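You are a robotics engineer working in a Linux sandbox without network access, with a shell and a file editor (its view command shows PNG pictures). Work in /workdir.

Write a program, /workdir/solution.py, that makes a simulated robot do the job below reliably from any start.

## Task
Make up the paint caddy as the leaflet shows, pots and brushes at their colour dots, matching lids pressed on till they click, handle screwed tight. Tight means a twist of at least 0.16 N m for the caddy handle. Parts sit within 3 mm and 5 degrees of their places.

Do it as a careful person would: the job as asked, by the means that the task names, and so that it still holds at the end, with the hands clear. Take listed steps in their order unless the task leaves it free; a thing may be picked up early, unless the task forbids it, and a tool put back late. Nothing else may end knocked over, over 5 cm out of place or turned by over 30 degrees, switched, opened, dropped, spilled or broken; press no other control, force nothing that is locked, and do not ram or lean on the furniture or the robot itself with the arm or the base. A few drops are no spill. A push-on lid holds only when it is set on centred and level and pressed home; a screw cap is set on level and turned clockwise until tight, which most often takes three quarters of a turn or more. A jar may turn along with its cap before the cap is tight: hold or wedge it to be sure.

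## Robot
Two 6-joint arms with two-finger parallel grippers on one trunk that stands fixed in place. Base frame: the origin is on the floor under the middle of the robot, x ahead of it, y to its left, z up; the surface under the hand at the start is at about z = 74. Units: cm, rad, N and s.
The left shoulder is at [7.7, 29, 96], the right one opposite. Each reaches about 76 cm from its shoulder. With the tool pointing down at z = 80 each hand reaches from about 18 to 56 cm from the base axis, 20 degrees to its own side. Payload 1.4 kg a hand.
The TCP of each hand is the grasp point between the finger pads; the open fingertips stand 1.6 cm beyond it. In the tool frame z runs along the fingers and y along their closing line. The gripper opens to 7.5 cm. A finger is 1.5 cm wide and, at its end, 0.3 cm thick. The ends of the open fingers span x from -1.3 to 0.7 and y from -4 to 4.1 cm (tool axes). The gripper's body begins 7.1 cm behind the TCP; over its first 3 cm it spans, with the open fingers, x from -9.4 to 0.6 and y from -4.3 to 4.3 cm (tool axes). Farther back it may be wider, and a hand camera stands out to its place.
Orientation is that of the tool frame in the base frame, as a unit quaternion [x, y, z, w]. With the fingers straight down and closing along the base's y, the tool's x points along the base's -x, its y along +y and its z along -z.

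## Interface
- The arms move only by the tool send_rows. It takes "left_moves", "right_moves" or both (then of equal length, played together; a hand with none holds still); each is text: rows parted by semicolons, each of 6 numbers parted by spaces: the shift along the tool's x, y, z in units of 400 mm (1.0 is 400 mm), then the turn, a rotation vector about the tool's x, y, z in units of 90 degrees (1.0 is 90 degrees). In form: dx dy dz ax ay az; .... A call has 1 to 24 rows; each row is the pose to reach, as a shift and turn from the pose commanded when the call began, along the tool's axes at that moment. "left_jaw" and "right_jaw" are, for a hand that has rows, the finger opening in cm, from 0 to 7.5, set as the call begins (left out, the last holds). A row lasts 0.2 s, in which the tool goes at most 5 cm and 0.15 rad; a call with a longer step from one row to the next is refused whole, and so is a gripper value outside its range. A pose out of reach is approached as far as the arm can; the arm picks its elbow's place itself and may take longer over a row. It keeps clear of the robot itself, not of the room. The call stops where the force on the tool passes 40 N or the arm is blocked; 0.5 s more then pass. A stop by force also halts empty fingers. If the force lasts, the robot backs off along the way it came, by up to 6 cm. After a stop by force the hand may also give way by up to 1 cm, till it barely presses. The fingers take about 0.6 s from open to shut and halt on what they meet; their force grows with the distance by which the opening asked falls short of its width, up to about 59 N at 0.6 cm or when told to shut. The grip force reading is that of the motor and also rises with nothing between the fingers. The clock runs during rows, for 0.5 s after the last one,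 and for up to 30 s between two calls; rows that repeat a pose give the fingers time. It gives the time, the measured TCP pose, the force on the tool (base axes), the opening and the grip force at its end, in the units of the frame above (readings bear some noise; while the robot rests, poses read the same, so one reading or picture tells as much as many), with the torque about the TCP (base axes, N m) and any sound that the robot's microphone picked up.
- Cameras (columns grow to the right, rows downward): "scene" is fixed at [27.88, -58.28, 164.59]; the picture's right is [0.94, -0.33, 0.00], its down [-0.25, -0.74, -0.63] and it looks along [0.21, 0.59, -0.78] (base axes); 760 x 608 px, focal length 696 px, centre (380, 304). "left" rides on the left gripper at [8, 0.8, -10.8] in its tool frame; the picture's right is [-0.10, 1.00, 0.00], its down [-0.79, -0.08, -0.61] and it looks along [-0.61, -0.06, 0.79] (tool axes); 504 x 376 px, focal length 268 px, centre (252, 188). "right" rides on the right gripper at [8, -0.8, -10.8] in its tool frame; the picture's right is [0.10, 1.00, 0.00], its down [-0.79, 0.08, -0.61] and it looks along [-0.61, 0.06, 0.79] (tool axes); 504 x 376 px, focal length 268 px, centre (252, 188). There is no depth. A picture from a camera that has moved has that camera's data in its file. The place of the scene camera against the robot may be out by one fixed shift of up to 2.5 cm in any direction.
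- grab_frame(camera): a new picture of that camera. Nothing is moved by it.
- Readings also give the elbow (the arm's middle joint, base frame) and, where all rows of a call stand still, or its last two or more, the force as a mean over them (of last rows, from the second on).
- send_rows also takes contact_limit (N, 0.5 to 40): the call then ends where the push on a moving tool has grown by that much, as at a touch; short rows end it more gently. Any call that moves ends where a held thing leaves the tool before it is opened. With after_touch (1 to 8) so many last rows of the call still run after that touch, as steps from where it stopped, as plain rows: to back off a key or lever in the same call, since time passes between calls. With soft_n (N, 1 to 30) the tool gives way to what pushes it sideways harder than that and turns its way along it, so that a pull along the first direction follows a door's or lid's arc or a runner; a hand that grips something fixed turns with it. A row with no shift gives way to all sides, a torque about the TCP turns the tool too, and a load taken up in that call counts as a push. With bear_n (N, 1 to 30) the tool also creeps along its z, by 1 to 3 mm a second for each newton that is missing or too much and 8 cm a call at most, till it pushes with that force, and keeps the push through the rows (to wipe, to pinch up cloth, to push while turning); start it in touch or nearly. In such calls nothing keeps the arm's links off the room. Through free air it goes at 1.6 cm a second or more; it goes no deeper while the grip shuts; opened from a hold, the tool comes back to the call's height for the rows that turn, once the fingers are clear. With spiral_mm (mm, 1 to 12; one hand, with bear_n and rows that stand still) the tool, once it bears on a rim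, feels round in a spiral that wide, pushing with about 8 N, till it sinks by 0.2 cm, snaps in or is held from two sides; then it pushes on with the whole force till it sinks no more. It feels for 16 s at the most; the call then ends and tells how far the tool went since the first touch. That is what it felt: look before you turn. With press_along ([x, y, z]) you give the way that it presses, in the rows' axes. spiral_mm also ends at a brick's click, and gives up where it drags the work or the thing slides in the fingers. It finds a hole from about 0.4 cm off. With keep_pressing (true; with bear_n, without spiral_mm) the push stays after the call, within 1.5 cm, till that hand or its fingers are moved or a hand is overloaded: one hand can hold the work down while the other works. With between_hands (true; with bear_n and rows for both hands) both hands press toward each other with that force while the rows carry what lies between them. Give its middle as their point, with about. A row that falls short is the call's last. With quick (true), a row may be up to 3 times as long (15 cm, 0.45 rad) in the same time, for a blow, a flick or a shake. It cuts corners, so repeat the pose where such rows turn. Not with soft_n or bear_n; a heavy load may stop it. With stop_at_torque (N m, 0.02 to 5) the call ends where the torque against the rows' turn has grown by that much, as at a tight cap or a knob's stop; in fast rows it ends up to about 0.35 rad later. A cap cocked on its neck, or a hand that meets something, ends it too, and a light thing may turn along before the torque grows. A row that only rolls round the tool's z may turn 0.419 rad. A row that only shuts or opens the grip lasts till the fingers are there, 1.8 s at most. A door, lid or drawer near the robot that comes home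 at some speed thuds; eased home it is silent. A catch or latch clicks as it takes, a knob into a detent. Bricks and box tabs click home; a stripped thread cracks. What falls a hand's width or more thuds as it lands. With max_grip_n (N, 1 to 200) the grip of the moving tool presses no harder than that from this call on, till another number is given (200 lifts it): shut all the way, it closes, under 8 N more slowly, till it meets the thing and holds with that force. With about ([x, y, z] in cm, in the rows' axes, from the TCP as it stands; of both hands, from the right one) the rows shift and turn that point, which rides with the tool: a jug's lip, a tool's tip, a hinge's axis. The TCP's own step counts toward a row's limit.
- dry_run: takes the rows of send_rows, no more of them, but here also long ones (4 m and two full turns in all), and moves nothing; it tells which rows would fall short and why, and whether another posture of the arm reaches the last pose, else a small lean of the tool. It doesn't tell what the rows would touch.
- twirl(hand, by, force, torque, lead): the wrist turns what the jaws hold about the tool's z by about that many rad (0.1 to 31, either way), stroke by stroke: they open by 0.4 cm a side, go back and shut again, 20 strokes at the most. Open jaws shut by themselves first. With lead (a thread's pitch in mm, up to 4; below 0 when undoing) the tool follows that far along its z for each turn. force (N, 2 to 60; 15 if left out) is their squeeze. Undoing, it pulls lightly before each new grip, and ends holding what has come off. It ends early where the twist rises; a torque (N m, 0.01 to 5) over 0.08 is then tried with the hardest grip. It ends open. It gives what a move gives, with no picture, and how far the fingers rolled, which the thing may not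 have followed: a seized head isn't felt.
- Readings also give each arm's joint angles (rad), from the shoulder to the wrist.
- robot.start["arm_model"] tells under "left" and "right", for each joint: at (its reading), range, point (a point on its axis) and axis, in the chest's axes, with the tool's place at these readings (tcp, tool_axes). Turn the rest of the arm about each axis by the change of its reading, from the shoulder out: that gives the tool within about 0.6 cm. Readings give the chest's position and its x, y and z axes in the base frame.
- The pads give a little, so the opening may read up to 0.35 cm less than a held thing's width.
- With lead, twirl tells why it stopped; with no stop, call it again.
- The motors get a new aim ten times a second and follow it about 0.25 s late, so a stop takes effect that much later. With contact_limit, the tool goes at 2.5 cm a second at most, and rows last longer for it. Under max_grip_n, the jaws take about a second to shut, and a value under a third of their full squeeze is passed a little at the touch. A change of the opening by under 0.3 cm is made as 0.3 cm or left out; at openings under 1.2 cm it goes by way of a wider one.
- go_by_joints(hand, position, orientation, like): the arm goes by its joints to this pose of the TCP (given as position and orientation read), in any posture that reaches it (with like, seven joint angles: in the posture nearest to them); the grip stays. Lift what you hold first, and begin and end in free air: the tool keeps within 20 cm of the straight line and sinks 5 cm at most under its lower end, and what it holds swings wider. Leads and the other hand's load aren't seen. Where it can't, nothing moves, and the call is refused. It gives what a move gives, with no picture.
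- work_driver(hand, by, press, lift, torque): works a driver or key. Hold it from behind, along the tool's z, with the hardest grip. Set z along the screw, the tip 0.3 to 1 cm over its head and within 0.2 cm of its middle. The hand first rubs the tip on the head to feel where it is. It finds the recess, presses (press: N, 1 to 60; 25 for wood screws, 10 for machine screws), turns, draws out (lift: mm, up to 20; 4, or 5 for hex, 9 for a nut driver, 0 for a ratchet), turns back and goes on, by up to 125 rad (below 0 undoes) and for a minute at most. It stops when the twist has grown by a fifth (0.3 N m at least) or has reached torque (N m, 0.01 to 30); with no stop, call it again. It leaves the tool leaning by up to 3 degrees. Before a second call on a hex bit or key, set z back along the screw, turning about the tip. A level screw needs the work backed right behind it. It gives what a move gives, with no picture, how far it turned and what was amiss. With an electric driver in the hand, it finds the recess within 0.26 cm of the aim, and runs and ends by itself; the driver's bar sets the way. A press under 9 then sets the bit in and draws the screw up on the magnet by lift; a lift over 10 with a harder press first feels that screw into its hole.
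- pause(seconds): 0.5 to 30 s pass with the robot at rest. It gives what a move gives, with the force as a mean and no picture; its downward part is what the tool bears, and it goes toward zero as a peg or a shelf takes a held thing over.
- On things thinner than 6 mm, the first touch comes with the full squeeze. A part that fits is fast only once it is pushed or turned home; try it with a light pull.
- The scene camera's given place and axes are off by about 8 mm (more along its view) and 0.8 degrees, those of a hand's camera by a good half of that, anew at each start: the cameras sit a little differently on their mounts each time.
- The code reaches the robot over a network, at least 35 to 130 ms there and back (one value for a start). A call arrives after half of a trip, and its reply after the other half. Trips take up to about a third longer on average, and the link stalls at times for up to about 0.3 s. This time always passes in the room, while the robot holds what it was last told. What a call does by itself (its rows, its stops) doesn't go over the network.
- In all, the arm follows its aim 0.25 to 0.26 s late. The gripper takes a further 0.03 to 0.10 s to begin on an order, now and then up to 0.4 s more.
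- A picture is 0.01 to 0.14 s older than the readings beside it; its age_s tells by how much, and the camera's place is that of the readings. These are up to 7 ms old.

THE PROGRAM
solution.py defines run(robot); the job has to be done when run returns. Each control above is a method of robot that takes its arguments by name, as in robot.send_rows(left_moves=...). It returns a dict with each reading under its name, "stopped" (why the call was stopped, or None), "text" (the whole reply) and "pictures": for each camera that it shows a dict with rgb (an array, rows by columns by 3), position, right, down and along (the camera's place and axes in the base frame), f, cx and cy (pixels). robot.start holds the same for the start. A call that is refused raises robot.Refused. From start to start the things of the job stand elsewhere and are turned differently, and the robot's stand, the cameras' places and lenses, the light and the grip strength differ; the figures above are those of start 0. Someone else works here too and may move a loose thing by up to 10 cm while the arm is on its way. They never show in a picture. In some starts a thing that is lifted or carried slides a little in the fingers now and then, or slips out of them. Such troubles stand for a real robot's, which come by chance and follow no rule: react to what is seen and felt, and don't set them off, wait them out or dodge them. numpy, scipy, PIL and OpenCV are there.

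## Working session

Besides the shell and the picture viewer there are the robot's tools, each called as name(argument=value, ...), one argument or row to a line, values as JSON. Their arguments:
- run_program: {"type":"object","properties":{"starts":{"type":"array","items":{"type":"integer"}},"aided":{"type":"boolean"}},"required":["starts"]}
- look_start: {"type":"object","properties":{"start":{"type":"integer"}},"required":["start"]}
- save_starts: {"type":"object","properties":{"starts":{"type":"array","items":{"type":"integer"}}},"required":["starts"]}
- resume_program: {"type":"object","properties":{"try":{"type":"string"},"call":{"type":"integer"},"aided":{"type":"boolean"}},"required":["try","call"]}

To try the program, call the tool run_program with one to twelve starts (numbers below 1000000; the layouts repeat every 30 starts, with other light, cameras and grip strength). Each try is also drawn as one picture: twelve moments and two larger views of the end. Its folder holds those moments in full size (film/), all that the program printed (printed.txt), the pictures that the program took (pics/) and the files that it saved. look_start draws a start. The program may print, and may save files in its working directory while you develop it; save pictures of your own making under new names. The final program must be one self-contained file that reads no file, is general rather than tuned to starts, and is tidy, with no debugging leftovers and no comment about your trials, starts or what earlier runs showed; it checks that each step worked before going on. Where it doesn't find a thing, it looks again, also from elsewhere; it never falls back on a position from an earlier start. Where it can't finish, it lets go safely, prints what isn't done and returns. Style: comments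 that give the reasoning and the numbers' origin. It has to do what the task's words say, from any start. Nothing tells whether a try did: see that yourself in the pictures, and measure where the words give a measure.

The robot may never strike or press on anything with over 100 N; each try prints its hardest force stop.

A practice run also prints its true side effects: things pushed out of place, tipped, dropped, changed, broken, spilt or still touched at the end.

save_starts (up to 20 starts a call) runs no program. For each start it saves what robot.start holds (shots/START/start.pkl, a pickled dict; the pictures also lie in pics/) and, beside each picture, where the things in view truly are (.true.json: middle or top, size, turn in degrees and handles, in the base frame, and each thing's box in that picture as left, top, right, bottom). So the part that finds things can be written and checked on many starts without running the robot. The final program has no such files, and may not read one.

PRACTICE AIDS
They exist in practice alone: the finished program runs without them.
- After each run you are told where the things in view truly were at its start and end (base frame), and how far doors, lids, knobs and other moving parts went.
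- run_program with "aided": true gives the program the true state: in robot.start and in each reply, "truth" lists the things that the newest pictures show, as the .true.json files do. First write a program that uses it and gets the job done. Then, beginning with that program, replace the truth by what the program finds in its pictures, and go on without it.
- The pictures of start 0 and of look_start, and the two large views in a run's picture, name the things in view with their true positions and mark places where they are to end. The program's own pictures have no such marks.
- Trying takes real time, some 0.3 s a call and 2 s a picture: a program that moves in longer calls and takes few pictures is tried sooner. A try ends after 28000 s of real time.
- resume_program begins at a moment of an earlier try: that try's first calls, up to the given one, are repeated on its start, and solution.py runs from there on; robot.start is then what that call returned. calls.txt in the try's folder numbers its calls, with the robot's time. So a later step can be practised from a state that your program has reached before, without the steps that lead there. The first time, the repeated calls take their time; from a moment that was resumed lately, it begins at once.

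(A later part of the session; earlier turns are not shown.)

```bash
cd /workdir/dev; cat src/80_skills*
```

```text
# ---------------------------------------------------------------- handling

class Hands(Bench):
    """Picking up, carrying and putting in."""

    def rests(self, thing, away=()):
        """Poses on free, flat ground where the thing can be set down to be taken anew, well clear of the things `away`."""
        caddy, size = self.caddy, thing.size
        P = np.array(list(itertools.product(np.arange(27, 60, 3.0), np.arange(-48, 58, 3.0), [0.0])))
        P[:, 2] = caddy.ground(P)
        others = [o for o in self.fixtures() + self.standing([thing]) if not getattr(o, 'ground', False)]
        room = np.min([o.distance(P + UP) for o in others] + [norm(P - o.p, axis=1) - 12 for o in away]
                      + [-caddy.inside(P, DECK_BOX), np.abs(caddy.inside(P, MAT_BOX)) + 1.5], 0)
        spots = []
        for p in P[np.argsort(-room)][:np.sum(room > size + 2)]:
            if all(norm(p - spot) > 9 for spot in spots):
                spots.append(p)
        poses = []
        if thing.kind in ('pot', 'lid', 'beaker'):
            poses += [(p + thing.shape.half * UP, np.eye(3)) for p in spots]
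        if thing.R[2, 2] < 0.7 or not poses:
            poses += [(p + height * UP, R) for p in spots for height, R in thing.lying(12)]
        return poses

    def pick(self, arm, thing, lean, azimuth):
        """Takes the thing and lifts it; False if a close look shows that the grasp has to be chosen anew."""
        grip, held = GRIPS[thing.kind], in_hand(thing, np.array(lean))

        def tool():
            R = thing.R @ aim(azimuth, lean)
            return thing.p - R @ held[0], R
        p, R = tool()
        self.travel(arm, arm.path(p + 5 * way_out(R), R), min(grip.width + OPENING + 1, 7.5))
        view = self.look(arm)
        self.review(view, thing)
        if not self.confirm(view, thing) or any(t.lost and norm(t.p - thing.p) < 16 for t in self.standing()):
            return False
        p, R = tool()
        tips = p + np.vstack([finger(side, grip.width)[:4] for side in (-1, 1)]) @ R.T
        height = np.min(tips[:, 2] - self.caddy.ground(tips))
        p = p + max(0.2 - height, 0) * UP
        arm.move(arm.line(p + 1.5 * way_out(R), R), jaw=grip.width + OPENING)
        arm.move(arm.line(p, R))
        arm.trim(np.zeros(3), p, 0.12, 2)
        if height < 0.35:  # a flat thing: the ground sets the height better than the arm can
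            arm.press(np.tile(arm.path(p - 0.3 * UP, R), (3, 1)), np.array(grip.pad), -1.0 * UP)
        at = arm.pose()[0] - p
        arm.grip(0, max_grip_n=grip.force)
        arm.send([arm.command] * 3)
        if DEBUG: print('  at', at, 'gap', arm.gap, arm.reply[arm.side + '_gripper_force'])
        p, R = arm.pose()
        if not grip.width - 0.5 < arm.gap < grip.width + 0.3:
            gap, thing.lost = arm.gap, True
            self.withdraw(arm, grip.width + OPENING)
            raise Trouble('the fingers shut to %.1f cm, not on the %s' % (gap, thing.name))
        thing.held, arm.load = ((R.T @ (thing.p - p)) * [1, 0, 1], held[1]), thing
        thing.views, thing.barren, thing.placed = [], [], False
        arm.move(arm.line(p + grip.lift * UP, R))
        self.feel(arm, self.look(arm))
        return True

    def holds(self, arm):
        return arm.gap > GRIPS[arm.load.kind].width - 0.55

    def feel(self, arm, view):
        """Measures how the load lies in the fingers, from the hand's own picture."""
        thing = arm.load
        if not self.holds(arm):
            raise Trouble('the %s is no longer in the fingers' % thing.name)
        views, (p, R), pad = [view.seen_from(*view.tool)], thing.held, np.array(GRIPS[thing.kind].pad)

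        def fitted(angle, slide):
            swing = rot('y', rad(angle))
            fit = align(views, thing.shape.outline, pad + swing @ (p - pad) + slide, swing @ R, spread((0.3, 0.1, 0.3), 2), (5, 3, 2, 2))
            # Rims and highlights offer false matches, so a change has to be worth it: 1.2 % more edges for each degree.
            return fit.matched / (fit.visible + 10) - 0.012 * deg(norm(rotvec(fit.R @ R.T))) - 0.06 * norm(fit.p - p), fit
        # It may have slid along the pads, or turned between them.
        slides = np.vstack([0 * UP, ring(0.3, 4) @ rot('x', np.pi / 2).T, -0.7 * R[:, 2], -1.2 * R[:, 2]])
        score, fit = max((fitted(0, slide) for slide in slides), key=lambda option: option[0])
        if score < 0.75:
            score, fit = max([(score, fit)] + [fitted(angle, slide) for angle in (-5, 5, -10, 10, -16, 16, -24, 24) for slide in slides[:5]],
                             key=lambda option: option[0])
        if DEBUG: print('  held', fit.matched, fit.visible, (fit.p - thing.held[0]).round(2), deg(rotvec(fit.R @ thing.held[1].T)).round(1))
        thing.held = fit.p, fit.R

    def facing(self, arm, p, R, tilt=0):
        """The axes R, spun about their z so that the arm can best hold its load there as it now lies in the fingers."""
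        thing = arm.load
        cost = postures(arm, thing, p, R, [part[None] for part in thing.held], self.fixtures() + self.standing(), tilt, 0)[0]
        if not np.isfinite(cost.min()):
            raise Trouble('the %s cannot be put there as it lies in the fingers' % thing.name)
        return R @ rot('z', rad(AZIMUTHS[cost.argmin()]))

    def withdraw(self, arm, jaw):
        arm.relax()
        arm.grip(jaw)
        arm.send([arm.command] * 2)
        arm.back_off(way_out(arm.pose()[1]), 4)

    def let_go(self, arm):
        thing = arm.load
        thing.p, thing.R = arm.load_pose()
        arm.load = thing.held = None
        self.withdraw(arm, GRIPS[thing.kind].width + 1.1)

    def set_down(self, arm, p, R):
        thing, rest = arm.load, (p, R)
        R = self.facing(arm, p, R)
        self.travel(arm, arm.path(*arm.tool_for(p + 3 * UP, R)))
        self.feel(arm, self.look(arm))
        tcp, axes = arm.tool_for(p, R)
        tips = tcp + finger(1, arm.gap)[:4] @ axes.T
        p = p + max(self.caddy.ground(p) - tips[:, 2].min(), 0) * UP  # the fingertips may meet the ground first
        arm.move(arm.line(*arm.tool_for(p + 0.5 * UP, R)))
        arm.press(arm.line(*arm.tool_for(p - 0.1 * UP, R), 0.3), thing.held[0], -1.5 * UP)
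        if DEBUG: print('  down', (arm.load_pose()[0] - p).round(2))
        self.let_go(arm)
        thing.p, thing.R = np.r_[thing.p[:2], rest[0][2]], rest[1]

    # -- into the caddy

    def sink(self, arm, radius):
        """Puts a flat-bottomed round thing into a well that is hardly wider: leaning, so that its near edge dips in
        first, is drawn back to the well's wall, and centres it there as it is righted."""
        thing = arm.load
        r, half, tilt, depth = thing.shape.radius, thing.shape.half, TILTS[thing.kind], 1.4
        R = self.facing(arm, self.caddy.at(thing.home, DECK + half - depth), self.caddy.R, tilt)
        ahead, edge = R[:, 0], np.array([-r, 0, -half])

        def tool(caddy, inside, height, lean):
            axes = R @ rot('y', -rad(lean))
            return arm.tool_for(caddy.at(thing.home, DECK + height) + (inside - radius) * ahead - axes @ edge, axes)
        self.travel(arm, arm.path(*tool(self.caddy, 0.4, 3, tilt)))
        view = self.look(arm)
        self.feel(arm, view)
        caddy, point = view.caddy, thing.held[0] + thing.held[1] @ edge
        arm.move(arm.line(*tool(caddy, 0.4, 0.5, tilt)))
        arm.trim(point, caddy.at(thing.home) + (0.4 - radius) * ahead, 0.1)

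        def where():
            p, axes = arm.load_pose()
            at = (p + axes @ edge - caddy.at(thing.home)) @ R + [radius, 0, 0]
            return at.round(2), deg(rotvec(R.T @ axes)).round(1)
        if DEBUG: print('  over', *where())
        for steps, down, back in ((((0.4, 0.2, tilt), (0.4, -0.1, tilt), (0.4, -0.3, tilt)), 1.5, 0),
                                  (((0.3, -0.35, tilt), (0.2, -0.4, tilt), (0.1, -0.5, tilt), (0.1, -0.6, tilt)), 2.5, 1.5),
                                  (((0.1, -0.7, 0.7 * tilt), (0.1, -0.8, 0.4 * tilt), (0.05, -1.0, 0), (0.05, -depth, 0)), 2.5, 0.5)):
            arm.press(np.array([arm.path(*tool(caddy, *step)) for step in steps]), point, -down * UP - back * ahead)
        if DEBUG: print('  in', *where())
        if arm.load_pose()[0][2] - half > caddy.p[2] - depth + 0.4:
            raise Trouble('the %s did not go into its well' % thing.name)

    def cap(self, arm):
        """Sets the lid on its pot, centred and level, and presses it, harder each time, till it is heard to snap."""
        lid = arm.load
        R = self.facing(arm, self.caddy.at(lid.home, SEAT['lid']), self.caddy.R)

        def tool(caddy, height, shift=0 * UP):
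            return arm.tool_for(caddy.at(lid.home, SEAT['lid'] + height) + R @ shift, R)
        self.travel(arm, arm.path(*tool(self.caddy, 2.8)))
        view = self.look(arm)
        self.feel(arm, view)
        caddy, point = view.caddy, lid.held[0]

        def where():
            p, axes = arm.load_pose()
            return ((p - caddy.at(lid.home, SEAT['lid'])) @ R).round(2), deg(rotvec(R.T @ axes)).round(1), np.round(arm.reply[arm.side + '_force'])
        arm.heard = ''
        for shift in np.vstack([0 * UP, ring(0.12, 3)]):
            arm.move(arm.line(*tool(caddy, 1.2)))
            arm.trim(point, caddy.at(lid.home) + R @ shift, 0.06)
            if DEBUG: print('  over', *where())
            for force, heights in ((1, (0.8, 0.5, 0.2, 0.2)), (3, (0.1, 0, 0))):
                arm.press(np.array([arm.path(*tool(caddy, height, shift)) for height in heights]), point, -force * UP)
            if DEBUG: print('  on', *where())
            if arm.load_pose()[0][2] < SEAT['lid'] + 0.36:  # over the neck it rests 0.1 cm high, on the rim 0.5 cm
                break
        else:
            raise Trouble('the %s does not go over the neck of its pot' % lid.name)
        for force in (13, 19):
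            ramp = np.r_[np.linspace(3, force, 6)[1:], force, force, force, np.linspace(force, 3, 4)[1:]]
            arm.press(np.tile(arm.path(*tool(caddy, -0.2, shift)), (len(ramp), 1)), point, -ramp[:, None] * UP)
            if DEBUG: print('  pressed', force, *where(), 'snap' in arm.heard)
            lid.fast = 'snap' in arm.heard or 'click' in arm.heard
            if lid.fast:
                return
        raise Trouble('the %s did not click' % lid.name)

    def watch(self, arm):
        """Has the other hand measure the load against the caddy, from two sides if it can. The load's place in the fingers
        is set to suit, which takes up the errors of the holding arm's model."""
        thing, other = arm.load, self.other(arm)
        p, R = arm.load_pose()
        foot = p - R[:, 2] * thing.shape.half
        views = []
        for slope, swing in ((52, -35), (52, 35), (35, 0), (65, 70), (65, -70)):
            if len(views) < 2:
                views += self.peek(other, foot, 24, slope, swing, 7.5, hiding=self.known() + self.other_arm(other), unlike=views)
        if not views:
            raise Trouble('the %s cannot be watched' % thing.name)
        views = [view.covered([hull for t in self.known() if norm((t.p - view.p)[:2]) < norm((p - view.p)[:2]) for hull in t.hulls()])
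                 .seen_from(view.caddy.p, view.caddy.R) for view in views]
        p, R = self.caddy.local(p), self.caddy.R.T @ R
        starts = [0 * UP] + list(ring(0.5, 4)) + [0.6 * UP, -0.6 * UP, -1.2 * UP]
        fit = max((align(views, thing.shape.outline, p + shift, R, spread(0.5, 3), (7, 5, 3, 2, 2)) for shift in starts),
                  key=lambda fit: fit.matched - 10 * norm(fit.p - p))
        if DEBUG: print('  watched', len(views), fit.matched, fit.visible, fit.p - p, deg(rotvec(fit.R @ R.T)), [(fit.p - v.p).round(0) for v in views], 'mid', fit.p - np.r_[thing.home, 0]); tell(self, thing)
        if fit.matched < max(40, 0.5 * fit.visible):
            raise Trouble('the %s is not seen where it should be' % thing.name)
        tcp, axes = arm.pose()
        thing.held = axes.T @ (self.caddy.p + self.caddy.R @ fit.p - tcp), axes.T @ self.caddy.R @ fit.R

    def stick(self, arm, top, least):
        """Brings the foot of a slim thing down on its place, which begins at the height `top`, till it is `least` cm in."""
        thing = arm.load
        half = thing.shape.half
        R = self.facing(arm, self.caddy.at(thing.home, SEAT[thing.kind]), self.caddy.R)

        def tool(height, shift=0 * UP):
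            return arm.tool_for(self.caddy.at(thing.home, top + height + half) + R @ shift, R)

        def foot():
            p, axes = arm.load_pose()
            return (p - half * axes[:, 2] - self.caddy.at(thing.home, top)) @ R
        self.travel(arm, arm.path(*tool(2.5)))
        self.feel(arm, self.look(arm))
        for shift in np.vstack([0 * UP, 0 * UP, ring(0.2, 4)[[0, 2, 1, 3]]]):
            # A miss may have turned it in the fingers, so it is measured anew each time.
            arm.move(arm.line(*tool(1.5)))
            self.watch(arm)
            point = thing.held[0] - half * thing.held[1][:, 2]
            arm.move(arm.line(*tool(0.5, shift)))
            arm.trim(point, self.caddy.at(thing.home) + R @ shift, 0.05)
            if DEBUG: print('  over', foot(), deg(rotvec(R.T @ arm.load_pose()[1])))
            for heights, force in (((0.3, 0.1, -0.1, -0.3), 0.7), ((-0.5, -0.7, -0.9, -0.9), 1.5)):
                arm.press(np.array([arm.path(*tool(height, shift)) for height in heights]), point, -force * UP)
                if DEBUG: print('  in', foot(), np.round(arm.reply[arm.side + '_force']))
            if foot()[2] < -least and thing.kind == 'handle':  # it sinks just as well beside its stud
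                self.watch(arm)
                if DEBUG: print('  foot', foot())
            if foot()[2] < -least and norm(foot()[:2]) < 0.65:
                return tool, point, foot
        raise Trouble('the %s did not go into its place' % thing.name)

    def plant(self, arm):
        """Stands a brush in its hole and takes it down to the bottom."""
        brush = arm.load
        tool, point, foot = self.stick(arm, DECK, 0.5)
        bottom = SEAT['brush'] - brush.shape.half - DECK
        for heights in np.array_split(np.arange(-1, bottom - 0.3, -0.25), 2):
            arm.press(np.array([arm.path(*tool(height)) for height in heights]), point, -2 * UP)
            if DEBUG: print('  in', foot(), np.round(arm.reply[arm.side + '_force']))
        if foot()[2] > bottom + 0.7:
            raise Trouble('the %s sticks in its hole' % brush.name)

    def stroke(self, arm):
        """The readings, 2.5 degrees apart, at which the hand goes round the handle clockwise, and which of them it is at."""
        handle = arm.load
        R = arm.load_pose()[1]
        angles = np.arange(120, -121, -2.5)
        R = rot('z', np.arctan2(R[1, 0], R[0, 0]) + rad(angles)) @ handle.held[1].T
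        q = arm.readings_for(self.caddy.at(STUD, SEAT['handle'] + 0.25) - R @ handle.held[0], R)
        free = (arm.kin.margin(q) > 0.08) & (clearance(arm, q, hand_balls(arm, 4.6, False), self.obstacles(arm)) > 0.8)
        stretches, now = ndimage.label(free | (angles == 0))[0], len(angles) // 2
        stretch = np.flatnonzero((stretches == stretches[now]) & (np.abs(angles) <= 65))
        if DEBUG: print('  range', angles[stretch[[0, -1]]])
        if len(stretch) < 12:
            raise Trouble('there is no room to turn the handle')
        return q[stretch], now - stretch[0]

    def screw(self, arm):
        """Sets the handle on its stud and turns it clockwise, stroke by stroke, till it is tight.

        At a squeeze of 30 N the pads slip on the knob at about 0.45 N m: well over the 0.16 N m asked for, and half of
        what would turn the caddy. So the grip serves as a slipping clutch.
        """
        _, point, _ = self.stick(arm, DECK + 1.3, 0.4)
        q, now = self.stroke(arm)
        turned, twists, friction = 0, [0, 0, 0], None

        def advance(count, push):
            arm.press(q[now + 2:now + 2 * count + 1:2], point, -push * UP)
            if DEBUG and 'heard' in arm.reply['text']: print([l for l in arm.reply['text'].split('\n') if 'heard' in l])
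            return min(count, (len(q) - 1 - now) // 2) * 2, arm.reply[arm.side + '_moment'][2]
        arm.grip(0, max_grip_n=30)
        while turned < 3000:  # the thread takes a little over four turns
            if now + 2 < len(q):
                steps, moment = advance(1 if twists[-1] > 0.12 else 5, 3 if turned < 360 else 1)
                now, turned = now + steps, turned + 2.5 * steps
                twists.append(0 if friction is None else moment - friction)
                if np.mean(twists[-4:]) > 0.24 and min(twists[-3:]) > 0.16:
                    if DEBUG: print('  tight', turned, np.array(twists[-12:]), friction)
                    arm.load.fast = True
                    return
                continue
            if DEBUG: print('  turn', turned, np.array(twists[-4:]))
            arm.relax()
            arm.grip(4.6)
            arm.move(q[:now][::-3])
            if friction is None:  # the joints' friction shows in the moment too, so it is measured in a stroke with open fingers
                now, moments = 0, []
                while now + 2 < len(q):
                    steps, moment = advance(3, 0)
                    now, moments = now + steps, moments + [moment]
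                friction = np.median(moments)
                arm.move(q[:now][::-3])
            arm.move(q[:1])
            now = 0
            arm.grip(0, max_grip_n=30)
            arm.send([arm.command] * 2)
            if not self.holds(arm):
                break
        raise Trouble('the handle does not get tight')
```

```bash
cd /workdir/dev; cat src/85_job* log.py aid.py expH.py env.py sumy.py show.py calls.py seg.sh
```

```text
# ---------------------------------------------------------------- the job

class Job(Hands):
    """The leaflet's steps in their order, each one checked, and tried again where it did not work."""

    def goal(self, thing):
        return self.caddy.at(thing.home, SEAT[thing.kind] + (0.7 if thing.kind in TILTS else 0)), self.caddy.R

    def way(self, thing, failures=0, without=(), away=()):
        return plan(list(self.arms.values()), thing, self.goal(thing), self.fixtures() + self.standing([thing, *without]),
                    lambda: self.rests(thing, away), failures, bool(away))

    def next_hop(self, thing, failures):
        """The thing to take next and how: this one or, if others are in its way, the first of the fewest that must go."""
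        hop = self.way(thing, failures)
        if hop:
            return thing, hop
        near = sorted((t for t in self.standing([thing]) if not t.placed and norm(t.p - thing.p) < 25), key=lambda t: norm(t.p - thing.p))
        for count in (1, 2, 3):
            ways = [(blockers, self.way(thing, failures, blockers)) for blockers in itertools.combinations(near[:4], count)]
            for blockers, _ in sorted((way for way in ways if way[1]), key=lambda way: way[1].cost):
                for blocker in blockers:
                    hop = self.way(blocker, failures, away=[thing])
                    if hop:
                        return blocker, hop
        raise Trouble('there is no way to take the %s' % thing.name)

    def measure_seat(self, views, thing):
        """How far from its place the pictures show it: infinite if they don't show it there, None if they show too little."""
        views = [view.seen_from(view.caddy.p - self.caddy.p, np.eye(3)) for view in views]
        seat, others = self.caddy.at(thing.home, SEAT[thing.kind]), [t for t in self.known([thing]) if t.home != thing.home]
        views = self.finder.seeing(views, seat, others)
        fit = max((align(views, self.finder.shape(thing, seat, np.eye(3)).outline, seat + rise * UP, np.eye(3),
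                         spread((0.15, 0.15, 0.4), 2), (6, 4, 3, 2)) for rise in (0, 0.5)), key=lambda fit: fit.matched - 10 * norm(fit.p - seat))
        rating = self.finder.rating(views, thing, fit.p, fit.R)
        if DEBUG: print('  in place?', thing.name, fit.matched, fit.visible, '%.2f' % rating, fit.p - seat, fit.R[:, 2]); tell(self, thing)
        if fit.visible < 25:
            return None
        return fit.p - seat if rating > 0.25 and fit.matched > 0.55 * fit.visible else np.full(3, np.inf)

    def in_place(self, thing, arm, glance=()):
        """Whether it is seen in its place: in the picture `glance`, or else from two more sides."""
        def near(miss):
            return miss is not None and norm(miss[:2]) < 0.45 and abs(miss[2]) < 0.35
        if glance and near(self.measure_seat(glance, thing)):
            return True
        self.park(self.other(arm))
        seat, views = self.caddy.at(thing.home, SEAT[thing.kind]), []
        for swing in (-30, 30):
            views += self.peek(arm, seat + UP, 26, 50, swing, 7.5, hiding=[t for t in self.known() if t.home != thing.home], unlike=views)
        miss = self.measure_seat(views, thing)
        if miss is not None and np.isfinite(miss).all():
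            thing.p, thing.R, thing.lost = seat + miss, np.eye(3), False
        return miss is None and bool(glance) or near(miss)

    def put_in(self, arm):
        thing = arm.load
        if thing.kind in TILTS:
            self.sink(arm, dict(CIRCLE[:2] for CIRCLE in CIRCLES)[thing.home])
        else:
            {'lid': self.cap, 'brush': self.plant, 'handle': self.screw}[thing.kind](arm)
        self.let_go(arm)
        self.seat(thing)
        glance = self.look(self.other(arm) if thing.kind in ('brush', 'handle') else arm)
        thing.placed, thing.lost = False, True
        if not self.in_place(thing, arm, [glance]):
            raise Trouble('the %s is not seen in its place' % thing.name)
        self.seat(thing)

    def recover(self):
        """After trouble: frees the hands from whatever they touch, and notes what has left the fingers."""
        for arm in self.arms.values():
            arm.read(self.robot.pause(seconds=1))
            if arm.load and not self.holds(arm):
                thing = arm.load
                thing.p, thing.R = arm.load_pose()
                arm.load, thing.held, thing.lost = None, None, True
            if clearance(arm, arm.q, hand_balls(arm, arm.gap), self.obstacles(arm)) < 1.5:
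                try:
                    arm.relax()
                    arm.back_off(UP, 3)
                except Trouble as why:
                    print(why)

    def regain(self, thing):
        """Finds a lost thing. One that was lost over its place may have dropped into it."""
        seat, done = self.caddy.at(thing.home, SEAT[thing.kind]), thing.fast or thing.kind not in ('lid', 'handle')
        if thing.p is not None and norm((thing.p - seat)[:2]) < 3:
            if self.in_place(thing, min(self.arms.values(), key=lambda arm: norm(arm.kin.base - seat))) and done:
                return self.seat(thing)
        if thing.lost:
            self.search(thing)
        if done and norm(thing.p - seat) < 0.5 + thing.fast and thing.R[2, 2] > 0.99:
            self.seat(thing)

    def take(self, thing, failures):
        """Picks up the thing, or one that is in its way; False if a close look has called for a new plan."""
        taken, hop = self.next_hop(thing, int(failures))
        self.park(self.other(hop.arm))
        hop.arm.rest = hop.rest
        return self.pick(hop.arm, taken, hop.lean, hop.azimuth)

    def deliver(self, thing):
        """Works at one thing till it is in its place."""
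        failures = tries = 0
        for _ in range(40):
            if thing.placed or failures > 9:
                break
            arm = next((arm for arm in self.arms.values() if arm.load), None)
            lost = [t for t in [thing] + self.standing([thing]) if t.lost]
            try:
                if arm and arm.load is thing and arm.rest is None and tries < 3 and self.suits(arm, *self.goal(thing), TILTS.get(thing.kind, 0)):
                    tries += 1
                    self.put_in(arm)
                elif arm:
                    failures += arm.rest is None
                    self.set_aside(arm)
                elif lost:
                    self.regain(lost[0])
                else:
                    tries = 0
                    failures += 0.4 * (not self.take(thing, failures))
            except Trouble as why:
                print(why)
                failures += 1
                self.recover()

    def suits(self, arm, p, R, tilt=0):
        try:
            self.facing(arm, p, R, tilt)
        except Trouble:
            return False
        return True

    def set_aside(self, arm):
        """Sets the load down at its planned rest or, failing that, at the nearest that suits the way it lies in the fingers."""
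        thing = arm.load
        self.loads()
        for pose in [arm.rest] * bool(arm.rest) + sorted(self.rests(thing), key=lambda pose: norm(pose[0] - thing.p)):
            if self.suits(arm, *pose):
                return self.set_down(arm, *pose)
        raise Trouble('there is no place to set the %s down' % thing.name)

    def work(self, kinds=('pot', 'lid', 'beaker', 'brush', 'handle')):
        self.survey()
        for kind in kinds:
            # The far row first, and of the brushes the one in the middle of the caddy: so nothing has to be reached over.
            for thing in sorted((t for t in self.things.values() if t.kind == kind), key=lambda t: (-t.home[0], t.home[1] * (1 if kind == 'pot' else -1))):
                if kind != 'lid' or self.things['pot', thing.colour].placed:
                    self.deliver(thing)
                if DEBUG: print('==', thing.name, thing.placed, 'clock %.0f' % max(a.reply['clock'] for a in self.arms.values()))
        for arm in self.arms.values():
            self.park(arm)


import pickle, time
class Logged:
    def __init__(s,robot): s.r=robot; s.start=robot.start; s.Refused=robot.Refused; s.log=[]; s.note=None
    def __getattr__(s,name):
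        def f(**kw):
            r=getattr(s.r,name)(**kw)
            q={k:v for k,v in r.items() if k!='pictures'}; q['pictures']={c:{a:b for a,b in p.items() if a!='rgb'} for c,p in r['pictures'].items()}
            s.log.append(dict(call=name,kw=kw,r=q,note=s.note,t=time.time())); return r
        return f
    def save(s,**kw): pickle.dump(dict(start=s.start,log=s.log,**kw),open('log.pkl','wb'))

ORG=np.array([54.7,29.4,DECK])
def tname(n): return tuple(n.replace('paint pot','pot').replace('pot lid','lid').replace('paintbrush','brush').replace('rinse','grey').replace('caddy','brown').split()[::-1])
def tell(b,th):
    robot=b.robot; tr=[t for t in robot.log[-1]['r'].get('truth') or [] if tname(t['name'])==(th.kind,th.colour)]
    if not tr: return
    off=[t for t in robot.start['truth'] if t['name']=='orange paintbrush'][0]['centre'][1]; t=tr[0]
    print('    TRUE',np.array(t['centre'])-ORG-[0,off,0]-np.r_[th.home,0],'tilt',t['tilt'],'yaw',t['yaw'],t['foot_top_z'])
def keep(b,robot):
    robot.save(caddy=b.caddy.mat,arms={s:dict(errors=a.errors,sightings=a.sightings,mount=a.mount,ff=tuple(a.finger_fit or ()),trail=a.trail) for s,a in b.arms.items()},views=getattr(b,'kept',[]))
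_look=Bench.look
def look_(self,arm,rough=False):
    v=_look(self,arm,rough); K=self.__dict__.setdefault('kept',[])
    K.append((arm.side,dict(rgb=cv2.imencode('.png',v.rgb.astype(np.uint8))[1],hidden=cv2.imencode('.png',v.hidden)[1],p=v.p,R=v.R,f=v.f,centre=v.centre,gap=v.gap,tool=v.tool,state=v.state,call=len(self.robot.log),cad=v.caddy and (v.caddy.p,v.caddy.R),
        load=arm.load and (arm.load.kind,arm.load.colour,arm.load.held),things={k:(t.p,t.R,t.lost,t.placed) for k,t in self.things.items()})))
    if self.surveyed: print('  [v%d c%d]'%(len(K)-1,len(self.robot.log)),end='')
    return v
Bench.look=look_
import os,contextlib,traceback
START=int(os.getcwd().split('start')[-1]) if 'start' in os.getcwd() else 0
def run(robot):
    np.set_printoptions(precision=2,suppress=True,linewidth=200)
    with open('out.txt','w',buffering=1) as f, contextlib.redirect_stdout(f), contextlib.redirect_stderr(f):
        robot=Logged(robot); b=Job(robot)
        try: main(b)
        except Exception: traceback.print_exc()
        finally: keep(b,robot)
DEBUG=1
def main(b):
    b.work()
import sys,glob,pickle,time,json
for f in sorted(glob.glob('/workdir/dev/src/[1-8]*.py')): exec(compile(open(f).read(),f,'exec'))
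from truths import truth
np.set_printoptions(precision=2,suppress=True,linewidth=200)
DEBUG=0
class Rb:
    def __init__(s,st): s.start=st
def mkview(d):
    v=View.__new__(View); v.__dict__.update(d); 
    if v.rgb.ndim<3: v.rgb=cv2.imdecode(v.rgb,-1); v.hidden=cv2.imdecode(v.hidden,-1)
    v.rgb=v.rgb.astype(np.float32); return v
def loadrun(d):
    L=pickle.load(open(d+'/log.pkl','rb')); b=Bench(Rb(L['start']))
    b.caddy=Caddy(L['caddy'][0][:2],rotvec(L['caddy'][1])[2])
    for s,a in b.arms.items():
        A=L['arms'][s]; a.errors=A['errors']; a.sightings=A['sightings']; a.finger_fit=Fit(*A['ff']) if A['ff'] else None
    return L,b
ORG=np.array([54.7,29.4,DECK])
def survey(d):
    st=int(d.split('start')[1]); T=truth(st); L,b=loadrun(d); X=pickle.load(open(d+'/re.pkl','rb'))
    for s,a in b.arms.items(): a.errors=X['arms'][s]['errors']; a.sightings=X['arms'][s]['sightings']
    off=T['orange paintbrush']['centre'][1]
    for t in T.values(): t['p']=b.caddy.p+b.caddy.R@(np.array(t['centre'])-ORG-[0,off,0])
    T={n.replace('paint pot','pot').replace('pot lid','lid').replace('paintbrush','brush').replace('rinse','grey').replace('caddy','brown'):t for n,t in T.items()}
    V=[]
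    for s,vd in X['V']: v=mkview(vd); v.arm=b.arms[s]; V.append(v)
    return b,V,T
RUNS=sorted(glob.glob('/workdir/runs/009*')+glob.glob('/workdir/runs/010*'))
def kept(d):
    L,b=loadrun(d if '/' in d else glob.glob('/workdir/runs/'+d)[0]); V=[]
    for s,vd in L['views']: v=mkview(vd); v.arm=b.arms[s]; V.append(v)
    b.finder=Finder(b.caddy)
    return L,b,V
def draw(v,outl=(),k=1,box=None):
    im=v.rgb.clip(0,255).astype(np.uint8); x0,y0,x1,y1=box or (0,0,im.shape[1],im.shape[0])
    M=np.array([[1/k,0,x0-.5+.5/k],[0,1/k,y0-.5+.5/k]])
    im=cv2.warpAffine(im,M,(int((x1-x0)*k),int((y1-y0)*k)),flags=cv2.INTER_CUBIC|cv2.WARP_INVERSE_MAP)
    for P in outl:
        uv=v.project(P); sh=v.shows(uv)
        for (x,y),s in zip((uv-[x0,y0]+.5)*k-.5,sh): cv2.circle(im,(int(round(x)),int(round(y))),1 if k>1 else 0,(255,0,255) if s else (0,255,255),-1)
    return im
def sheet(ims,n=4,name='m'):
    ims=list(ims)
    while len(ims)%n: ims.append(0*ims[0])
    cv2.imwrite('/workdir/v/%s.png'%name,np.vstack([np.hstack(ims[i:i+n]) for i in range(0,len(ims),n)])[...,::-1])
def tname(n): return tuple(n.replace('paint pot','pot').replace('pot lid','lid').replace('paintbrush','brush').replace('rinse','grey').replace('caddy','brown').split()[::-1])
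def truthat(L,b,call=None):
    T={}
    for r in [L['start']]+[l['r'] for l in L['log'][:call]]:
        for t in r.get('truth') or []:
            if 'block' not in t['name']: T[tname(t['name'])]=dict(t)
    off=[t for t in L['start']['truth'] if t['name']=='orange paintbrush'][0]['centre'][1]
    for t in T.values(): t['p']=b.caddy.p+b.caddy.R@(np.array(t['centre'])-ORG-[0,off,0])
    return T
import sys,glob,re
for d in sorted(glob.glob('/workdir/runs/'+sys.argv[1])):
    print('#',d.split('/')[-1]); mark=''; prev=None; n=0; out=[]
    for l in open(d+'/out.txt'):
        m=re.findall(r'\[v\d+ c\d+\]',l)
        if m: mark=m[-1]
        s=re.sub(r'\s*\[v\d+ c\d+\]','',l).rstrip()
        if s.startswith('==') and 'True' in s: out.append('.'); continue
        if not s or s.startswith('dots') or ' plan ' in s: continue
        if s[0]!=' ' or 'caddy shift' in s and float(s.split()[2])>.8 or 'rival' in s or ('review' in s and float(s.split()[-1])<.25) or 'tight' in s or s.startswith('  File'):
            if s==prev: out.append('"'); continue
            prev=s; out.append('\n '+mark+' '+re.sub(r'\s+',' ',s)[:130]+' ')
    print(''.join(out)[:int(sys.argv[2]) if len(sys.argv)>2 else 2500])
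from env import *
L,b,V=kept(sys.argv[1]); ims=[]
for i in eval(sys.argv[2]):
    v=V[i]; O=[b.things[k].shape.outline(v,p,R)[0] for k,(p,R,lost,pl) in v.things.items() if p is not None and (p-v.p)@v.R[:,2]>6] if len(sys.argv)<5 else []
    im=draw(v,O); cv2.putText(im,str(i),(5,20),0,.7,(255,255,0),2); ims.append(im)
sheet(ims,int(sys.argv[3]) if len(sys.argv)>3 else 3)
from env import *
L,b,V=kept(sys.argv[1]); side=sys.argv[2]; a=b.arms[side]
for i in range(int(sys.argv[3]),int(sys.argv[4])):
    l=L['log'][i]; r=l['r']
    if 'left_position' in r:
        a.read(r); p,R=a.pose(a.q); kw=l['kw']; mv=[k for k in kw if 'moves' in k]
        last=np.array([float(x) for x in kw[mv[0]].split(';')[-1].split()])*[40,40,40,90,90,90] if mv else ''
        print(i,l['call'][:4],mv and mv[0][0],mv and kw[mv[0]].count(';')+1,last,b.caddy.local(p),deg(a.q).round(0),'m%.2f'%a.kin.margin(a.q),np.round(r[side+'_force']),r[side+'_finger_gap'],(r['stopped'] or '')[:60],'REACH' if 'out of reach' in r['text'] else '')
#!/bin/sh
# seg.sh run from-view lines
grep -A${3:-20} -m1 "\[v$2 " /workdir/runs/$1/out.txt | cut -c1-${4:-170}
```

```bash
cd /workdir/dev; tail -40 ../runs/019_start120/out.txt | cut -c1-170; python calls.py 019_start120 right 645 668
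```

```text
the right arm was stopped: out of reach
brown handle plan 4.4 right 60 120 True
the right arm was stopped: out of reach
brown handle plan 4.8 right 60 120 True
the right arm was stopped: out of reach
brown handle plan 4.9 right 65 120 True
the right arm was stopped: out of reach
brown handle plan 5.3 right 65 120 True
the right arm was stopped: out of reach
brown handle plan 4.7 right 60 130 True
the right arm was stopped: out of reach
brown handle plan 4.9 right 65 130 True
the right arm was stopped: out of reach
brown handle plan 4.8 right 65 120 True
the right arm was stopped: out of reach
brown handle plan 5.0 right 55 120 True
the right arm was stopped: out of reach
== brown handle False clock 1177
Traceback (most recent call last):
  File "solution.py", line 2010, in run
    try: main(b)
         ~~~~^^^
  File "solution.py", line 2015, in main
    b.work()
    ~~~~~~^^
  File "solution.py", line 1973, in work
    self.park(arm)
    ~~~~~~~~~^^^^^
  File "solution.py", line 1297, in park
    self.travel(arm, goal)
    ~~~~~~~~~~~^^^^^^^^^^^
  File "solution.py", line 1290, in travel
    arm.move(route(arm, goal, self.obstacles(arm), max(jaw or 0, arm.gap)), jaw=jaw)
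    ~~~~~~~~^^^^^^^^^^^^^^^^^^^^^^^^^^^^^^^^^^^^^^^^^^^^^^^^^^^^^^^^^^^^^^^^^^^^^^^^
  File "solution.py", line 483, in move
    self.send(np.where(moving, np.vstack([self.q + self.lead(0.7 * np.sign(steps[0])), path[1:] + leads]), resting), **options)
    ~~~~~~~~~^^^^^^^^^^^^^^^^^^^^^^^^^^^^^^^^^^^^^^^^^^^^^^^^^^^^^^^^^^^^^^^^^^^^^^^^^^^^^^^^^^^^^^^^^^^^^^^^^^^^^^^^^^^^^^^^^^
  File "solution.py", line 452, in send
    raise Trouble('the %s arm was stopped: %s' % (self.side, why))
<run_path>.Trouble: the right arm was stopped: out of reach
645 send l 6 [ 0.35 -0.1   1.45 -0.05 -0.13  0.01] [-24.93 -58.12  23.05] [-34.   8.  88.  79.  -0.   1.] m0.16 [ 3. -2.  2.] 2.01  
646 send l 6 [-0.23 -0.57 -0.29  2.52 -0.8   0.28] [-24.95 -58.12  23.05] [-34.   8.  88.  79.  -0.   1.] m0.16 [ 5. -2.  2.] 2.01  
647 send l 6 [ 0.87 -0.53 -0.19  1.2   2.06 -0.47] [-24.96 -58.11  23.06] [-34.   8.  88.  79.  -0.   1.] m0.16 [ 5. -2.  3.] 2.01  
648 send l 1 [0. 0. 0. 0. 0. 0.] [-24.97 -58.11  23.05] [-34.   8.  88.  79.   0.   1.] m0.16 [ 5. -2.  1.] 2.01  
649 send l 3 [0. 0. 0. 0. 0. 0.] [-24.98 -58.11  23.05] [-34.   8.  88.  79.   0.   1.] m0.16 [ 4. -3.  3.] 2.01  
650 send l 8 [-3.28  1.85 -6.12 -3.64 -2.04 -0.13] [-25.01 -58.1   23.03] [-34.   8.  88.  79.   0.   1.] m0.16 [ 4. -2.  2.] 2.01  
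651 paus [] []  [-25.01 -58.1   23.03] [-34.   8.  88.  79.   0.   1.] m0.16 [ 4. -2.  1.] 2.01  
653 send l 24 [ 15.38 -46.05  -6.59  20.65  -1.57  33.56] [-25.06 -58.09  23.05] [-34.   8.  88.  79.   0.   1.] m0.16 [ 4. -2.  0.] 2.01  
654 send l 2 [ 0.03 -0.07  0.03  0.03 -0.01  0.06] [-25.06 -58.09  23.05] [-34.   8.  88.  79.   0.   1.] m0.16 [ 4. -2.  2.] 2.01  
655 paus [] []  [-25.08 -58.08  23.06] [-34.   8.  88.  79.   0.   1.] m0.16 [ 3. -3.  1.] 2.01  
657 send l 7 [ 1.13 -0.62  2.17  1.95 -0.22 -0.19] [-25.1  -58.07  23.05] [-34.   8.  88.  79.   0.   1.] m0.16 [ 4. -2.  1.] 2.01  
658 send l 2 [ 1.07  0.62  0.54 -1.26  1.52  0.36] [-25.1  -58.07  23.05] [-34.   8.  88.  79.   0.   1.] m0.16 [ 3. -3.  1.] 2.01  
659 send l 1 [-2.1   0.15 -1.26 -0.1  -2.6   0.09] [-25.11 -58.07  23.05] [-34.   8.  88.  79.   0.   1.] m0.16 [ 3. -2.  1.] 2.01  
660 send l 1 [0. 0. 0. 0. 0. 0.] [-25.12 -58.07  23.05] [-34.   8.  88.  79.   0.   1.] m0.16 [ 4. -3.  2.] 2.01  
661 send l 2 [0. 0. 0. 0. 0. 0.] [-25.12 -58.07  23.05] [-34.   8.  88.  79.   0.   1.] m0.16 [ 3. -2.  0.] 2.01  
662 send l 7 [-2.42  0.66 -4.87 -0.53 -1.67  0.61] [-25.13 -58.08  23.04] [-34.   8.  88.  79.   0.   1.] m0.16 [ 4. -2.  1.] 2.01  
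663 send l 22 [ 26.25  24.11 -37.22 -30.88  20.43 -95.32] [-25.16 -58.07  23.03] [-34.   8.  88.  79.   0.   1.] m0.16 [ 3. -2.  1.] 2.01  
664 send r 24 [  13.24   33.14   12.81   12.77    2.22 -103.75] [-16.58 -26.73   9.84] [ 39.  37.  81.  68.  13. -27.] m0.35 [-6. -4.  0.] 5.71  
665 send r 14 [-10.36  19.04   2.26  12.07   2.95 -48.07] [-27.17 -12.4    3.08] [ 71.  50.  78.  63.  19. -40.] m0.43 [-2. -6.  2.] 5.71  REACH
666 paus [] []  [-27.15 -12.4    3.05] [ 71.  50.  78.  63.  19. -40.] m0.43 [-3. -5.  1.] 5.71  
667 paus [] []  [-27.15 -12.39   3.04] [ 71.  50.  78.  63.  19. -40.] m0.43 [-2. -6.  2.] 5.71  
```

```bash
cd /workdir/dev; grep -n -A30 -m1 "\[v103 " ../runs/019_start125/out.txt | cut -c1-170; echo; tail -12 ../runs/019_start127/out.txt | cut -c1-170; grep "handle" ../runs/019_start127/out.txt ../runs/019_start125/out.txt| head -20 | cut -c1-200
```

```text
219:  [v102 c601]  [v103 c604]  watched 2 93 96 [0.14 0.03 0.6 ] [-0.13 -0.47  0.36] [array([ 11., -21.,  -6.]), array([26., -9., -8.])] mid [ 0.08  0.1  10.24]
220-    TRUE [ 0.2  0.  10. ] tilt 0 yaw -13.0 [80.0, 96.8]
221-  over [-0.11 -0.07  0.44] [-0.13  0.32 -0.14]
222-  in [ 0.07 -0.08  0.12] [-0.  0.  4.]
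223-  in [ 0.11 -0.13 -0.9 ] [2. 0. 1.]
224-  in [-0.01 -0.16 -2.1 ] [1. 0. 4.]
225-  in [ 0.06 -0.11 -2.4 ] [ 2. -2.  7.]
226-  [v104 c619]  in place? teal brush 52 52 0.66 [ 0.03 -0.02 -0.11] [-0.  0.  1.]
227-    TRUE [-0.   0.   5.6] tilt 0 yaw -13.0 [75.6, 92.4]
228-== teal brush True clock 1072
229-brown handle plan 8.5 left -50 30 (array([30., -3., 75.]), array([-0.5 ,  0.86,  0.06]))
230-  [v105 c624]  confirm 0.27 [-0.16  0.01  0.24] [-0.14  0.4  -0.12]
231-search brown handle
232-  [v106 c627]  [v107 c630]  [v108 c633]  found brown handle 0.69 [14.91 23.01 -2.16] [-0.89 -0.45  0.08]
233-brown handle plan 8.6 left -45 30 (array([30., -3., 75.]), array([-0.5 ,  0.86,  0.06]))
234-  [v109 c636]  confirm 0.25 [-0.23 -0.01  0.16] [0.13 0.1  0.16]
235-search brown handle
236-  [v110 c639]  [v111 c642]  [v112 c645]  found brown handle 0.68 [14.95 23.01 -2.21] [-0.89 -0.45  0.08]
237-brown handle plan 8.6 left -45 30 (array([30., -3., 75.]), array([-0.5 ,  0.86,  0.06]))
238-  [v113 c648]  confirm 0.24 [-0.25 -0.01  0.21] [-0.61 -0.39  0.3 ]
239-search brown handle
240-  [v114 c651]  [v115 c654]  [v116 c657]  found brown handle 0.70 [14.94 23.02 -2.16] [-0.89 -0.45  0.07]
241-brown handle plan 8.6 left -50 30 (array([30., -3., 75.]), array([-0.5 ,  0.86,  0.06]))
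242-  [v117 c660]  confirm 0.26 [-0.19 -0.04  0.14] [0.49 0.71 0.24]
243-search brown handle
244-  [v118 c663]  [v119 c666]  [v120 c669]  found brown handle 0.69 [14.9  22.98 -2.11] [-0.89 -0.44  0.08]
245-brown handle plan 8.6 left -50 30 (array([30., -3., 75.]), array([-0.5 ,  0.86,  0.06]))
246-  [v121 c672]  confirm 0.27 [-0.09  0.04  0.09] [ 0.02 -0.16  0.6 ]
247-search brown handle
248-  [v122 c675]  [v123 c678]  found brown handle 0.66 [14.86 23.05 -2.13] [-0.89 -0.46  0.08]
249-brown handle plan 8.9 left -45 30 (array([30., -3., 75.]), array([-0.5 ,  0.86,  0.06]))

== teal brush True clock 1013
there is no way to take the brown handle
there is no way to take the brown handle
there is no way to take the brown handle
there is no way to take the brown handle
there is no way to take the brown handle
there is no way to take the brown handle
there is no way to take the brown handle
there is no way to take the brown handle
there is no way to take the brown handle
there is no way to take the brown handle
== brown handle False clock 1054
../runs/019_start127/out.txt:  found brown handle 0.77 [12.23 21.4  -2.23] [ 0.95 -0.29  0.07]
../runs/019_start127/out.txt:there is no way to take the brown handle
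../runs/019_start127/out.txt:there is no way to take the brown handle
../runs/019_start127/out.txt:there is no way to take the brown handle
../runs/019_start127/out.txt:there is no way to take the brown handle
../runs/019_start127/out.txt:there is no way to take the brown handle
../runs/019_start127/out.txt:there is no way to take the brown handle
../runs/019_start127/out.txt:there is no way to take the brown handle
../runs/019_start127/out.txt:there is no way to take the brown handle
../runs/019_start127/out.txt:there is no way to take the brown handle
../runs/019_start127/out.txt:there is no way to take the brown handle
../runs/019_start127/out.txt:== brown handle False clock 1054
../runs/019_start125/out.txt:  found brown handle 0.76 [14.93 23.06 -2.27] [-0.89 -0.46  0.07]
../runs/019_start125/out.txt:brown handle plan 8.5 left -50 30 (array([30., -3., 75.]), array([-0.5 ,  0.86,  0.06]))
../runs/019_start125/out.txt:search brown handle
../runs/019_start125/out.txt:  [v106 c627]  [v107 c630]  [v108 c633]  found brown handle 0.69 [14.91 23.01 -2.16] [-0.89 -0.45  0.08]
../runs/019_start125/out.txt:brown handle plan 8.6 left -45 30 (array([30., -3., 75.]), array([-0.5 ,  0.86,  0.06]))
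../runs/019_start125/out.txt:search brown handle
../runs/019_start125/out.txt:  [v110 c639]  [v111 c642]  [v112 c645]  found brown handle 0.68 [14.95 23.01 -2.21] [-0.89 -0.45  0.08]
../runs/019_start125/out.txt:brown handle plan 8.6 left -45 30 (array([30., -3., 75.]), array([-0.5 ,  0.86,  0.06]))
```

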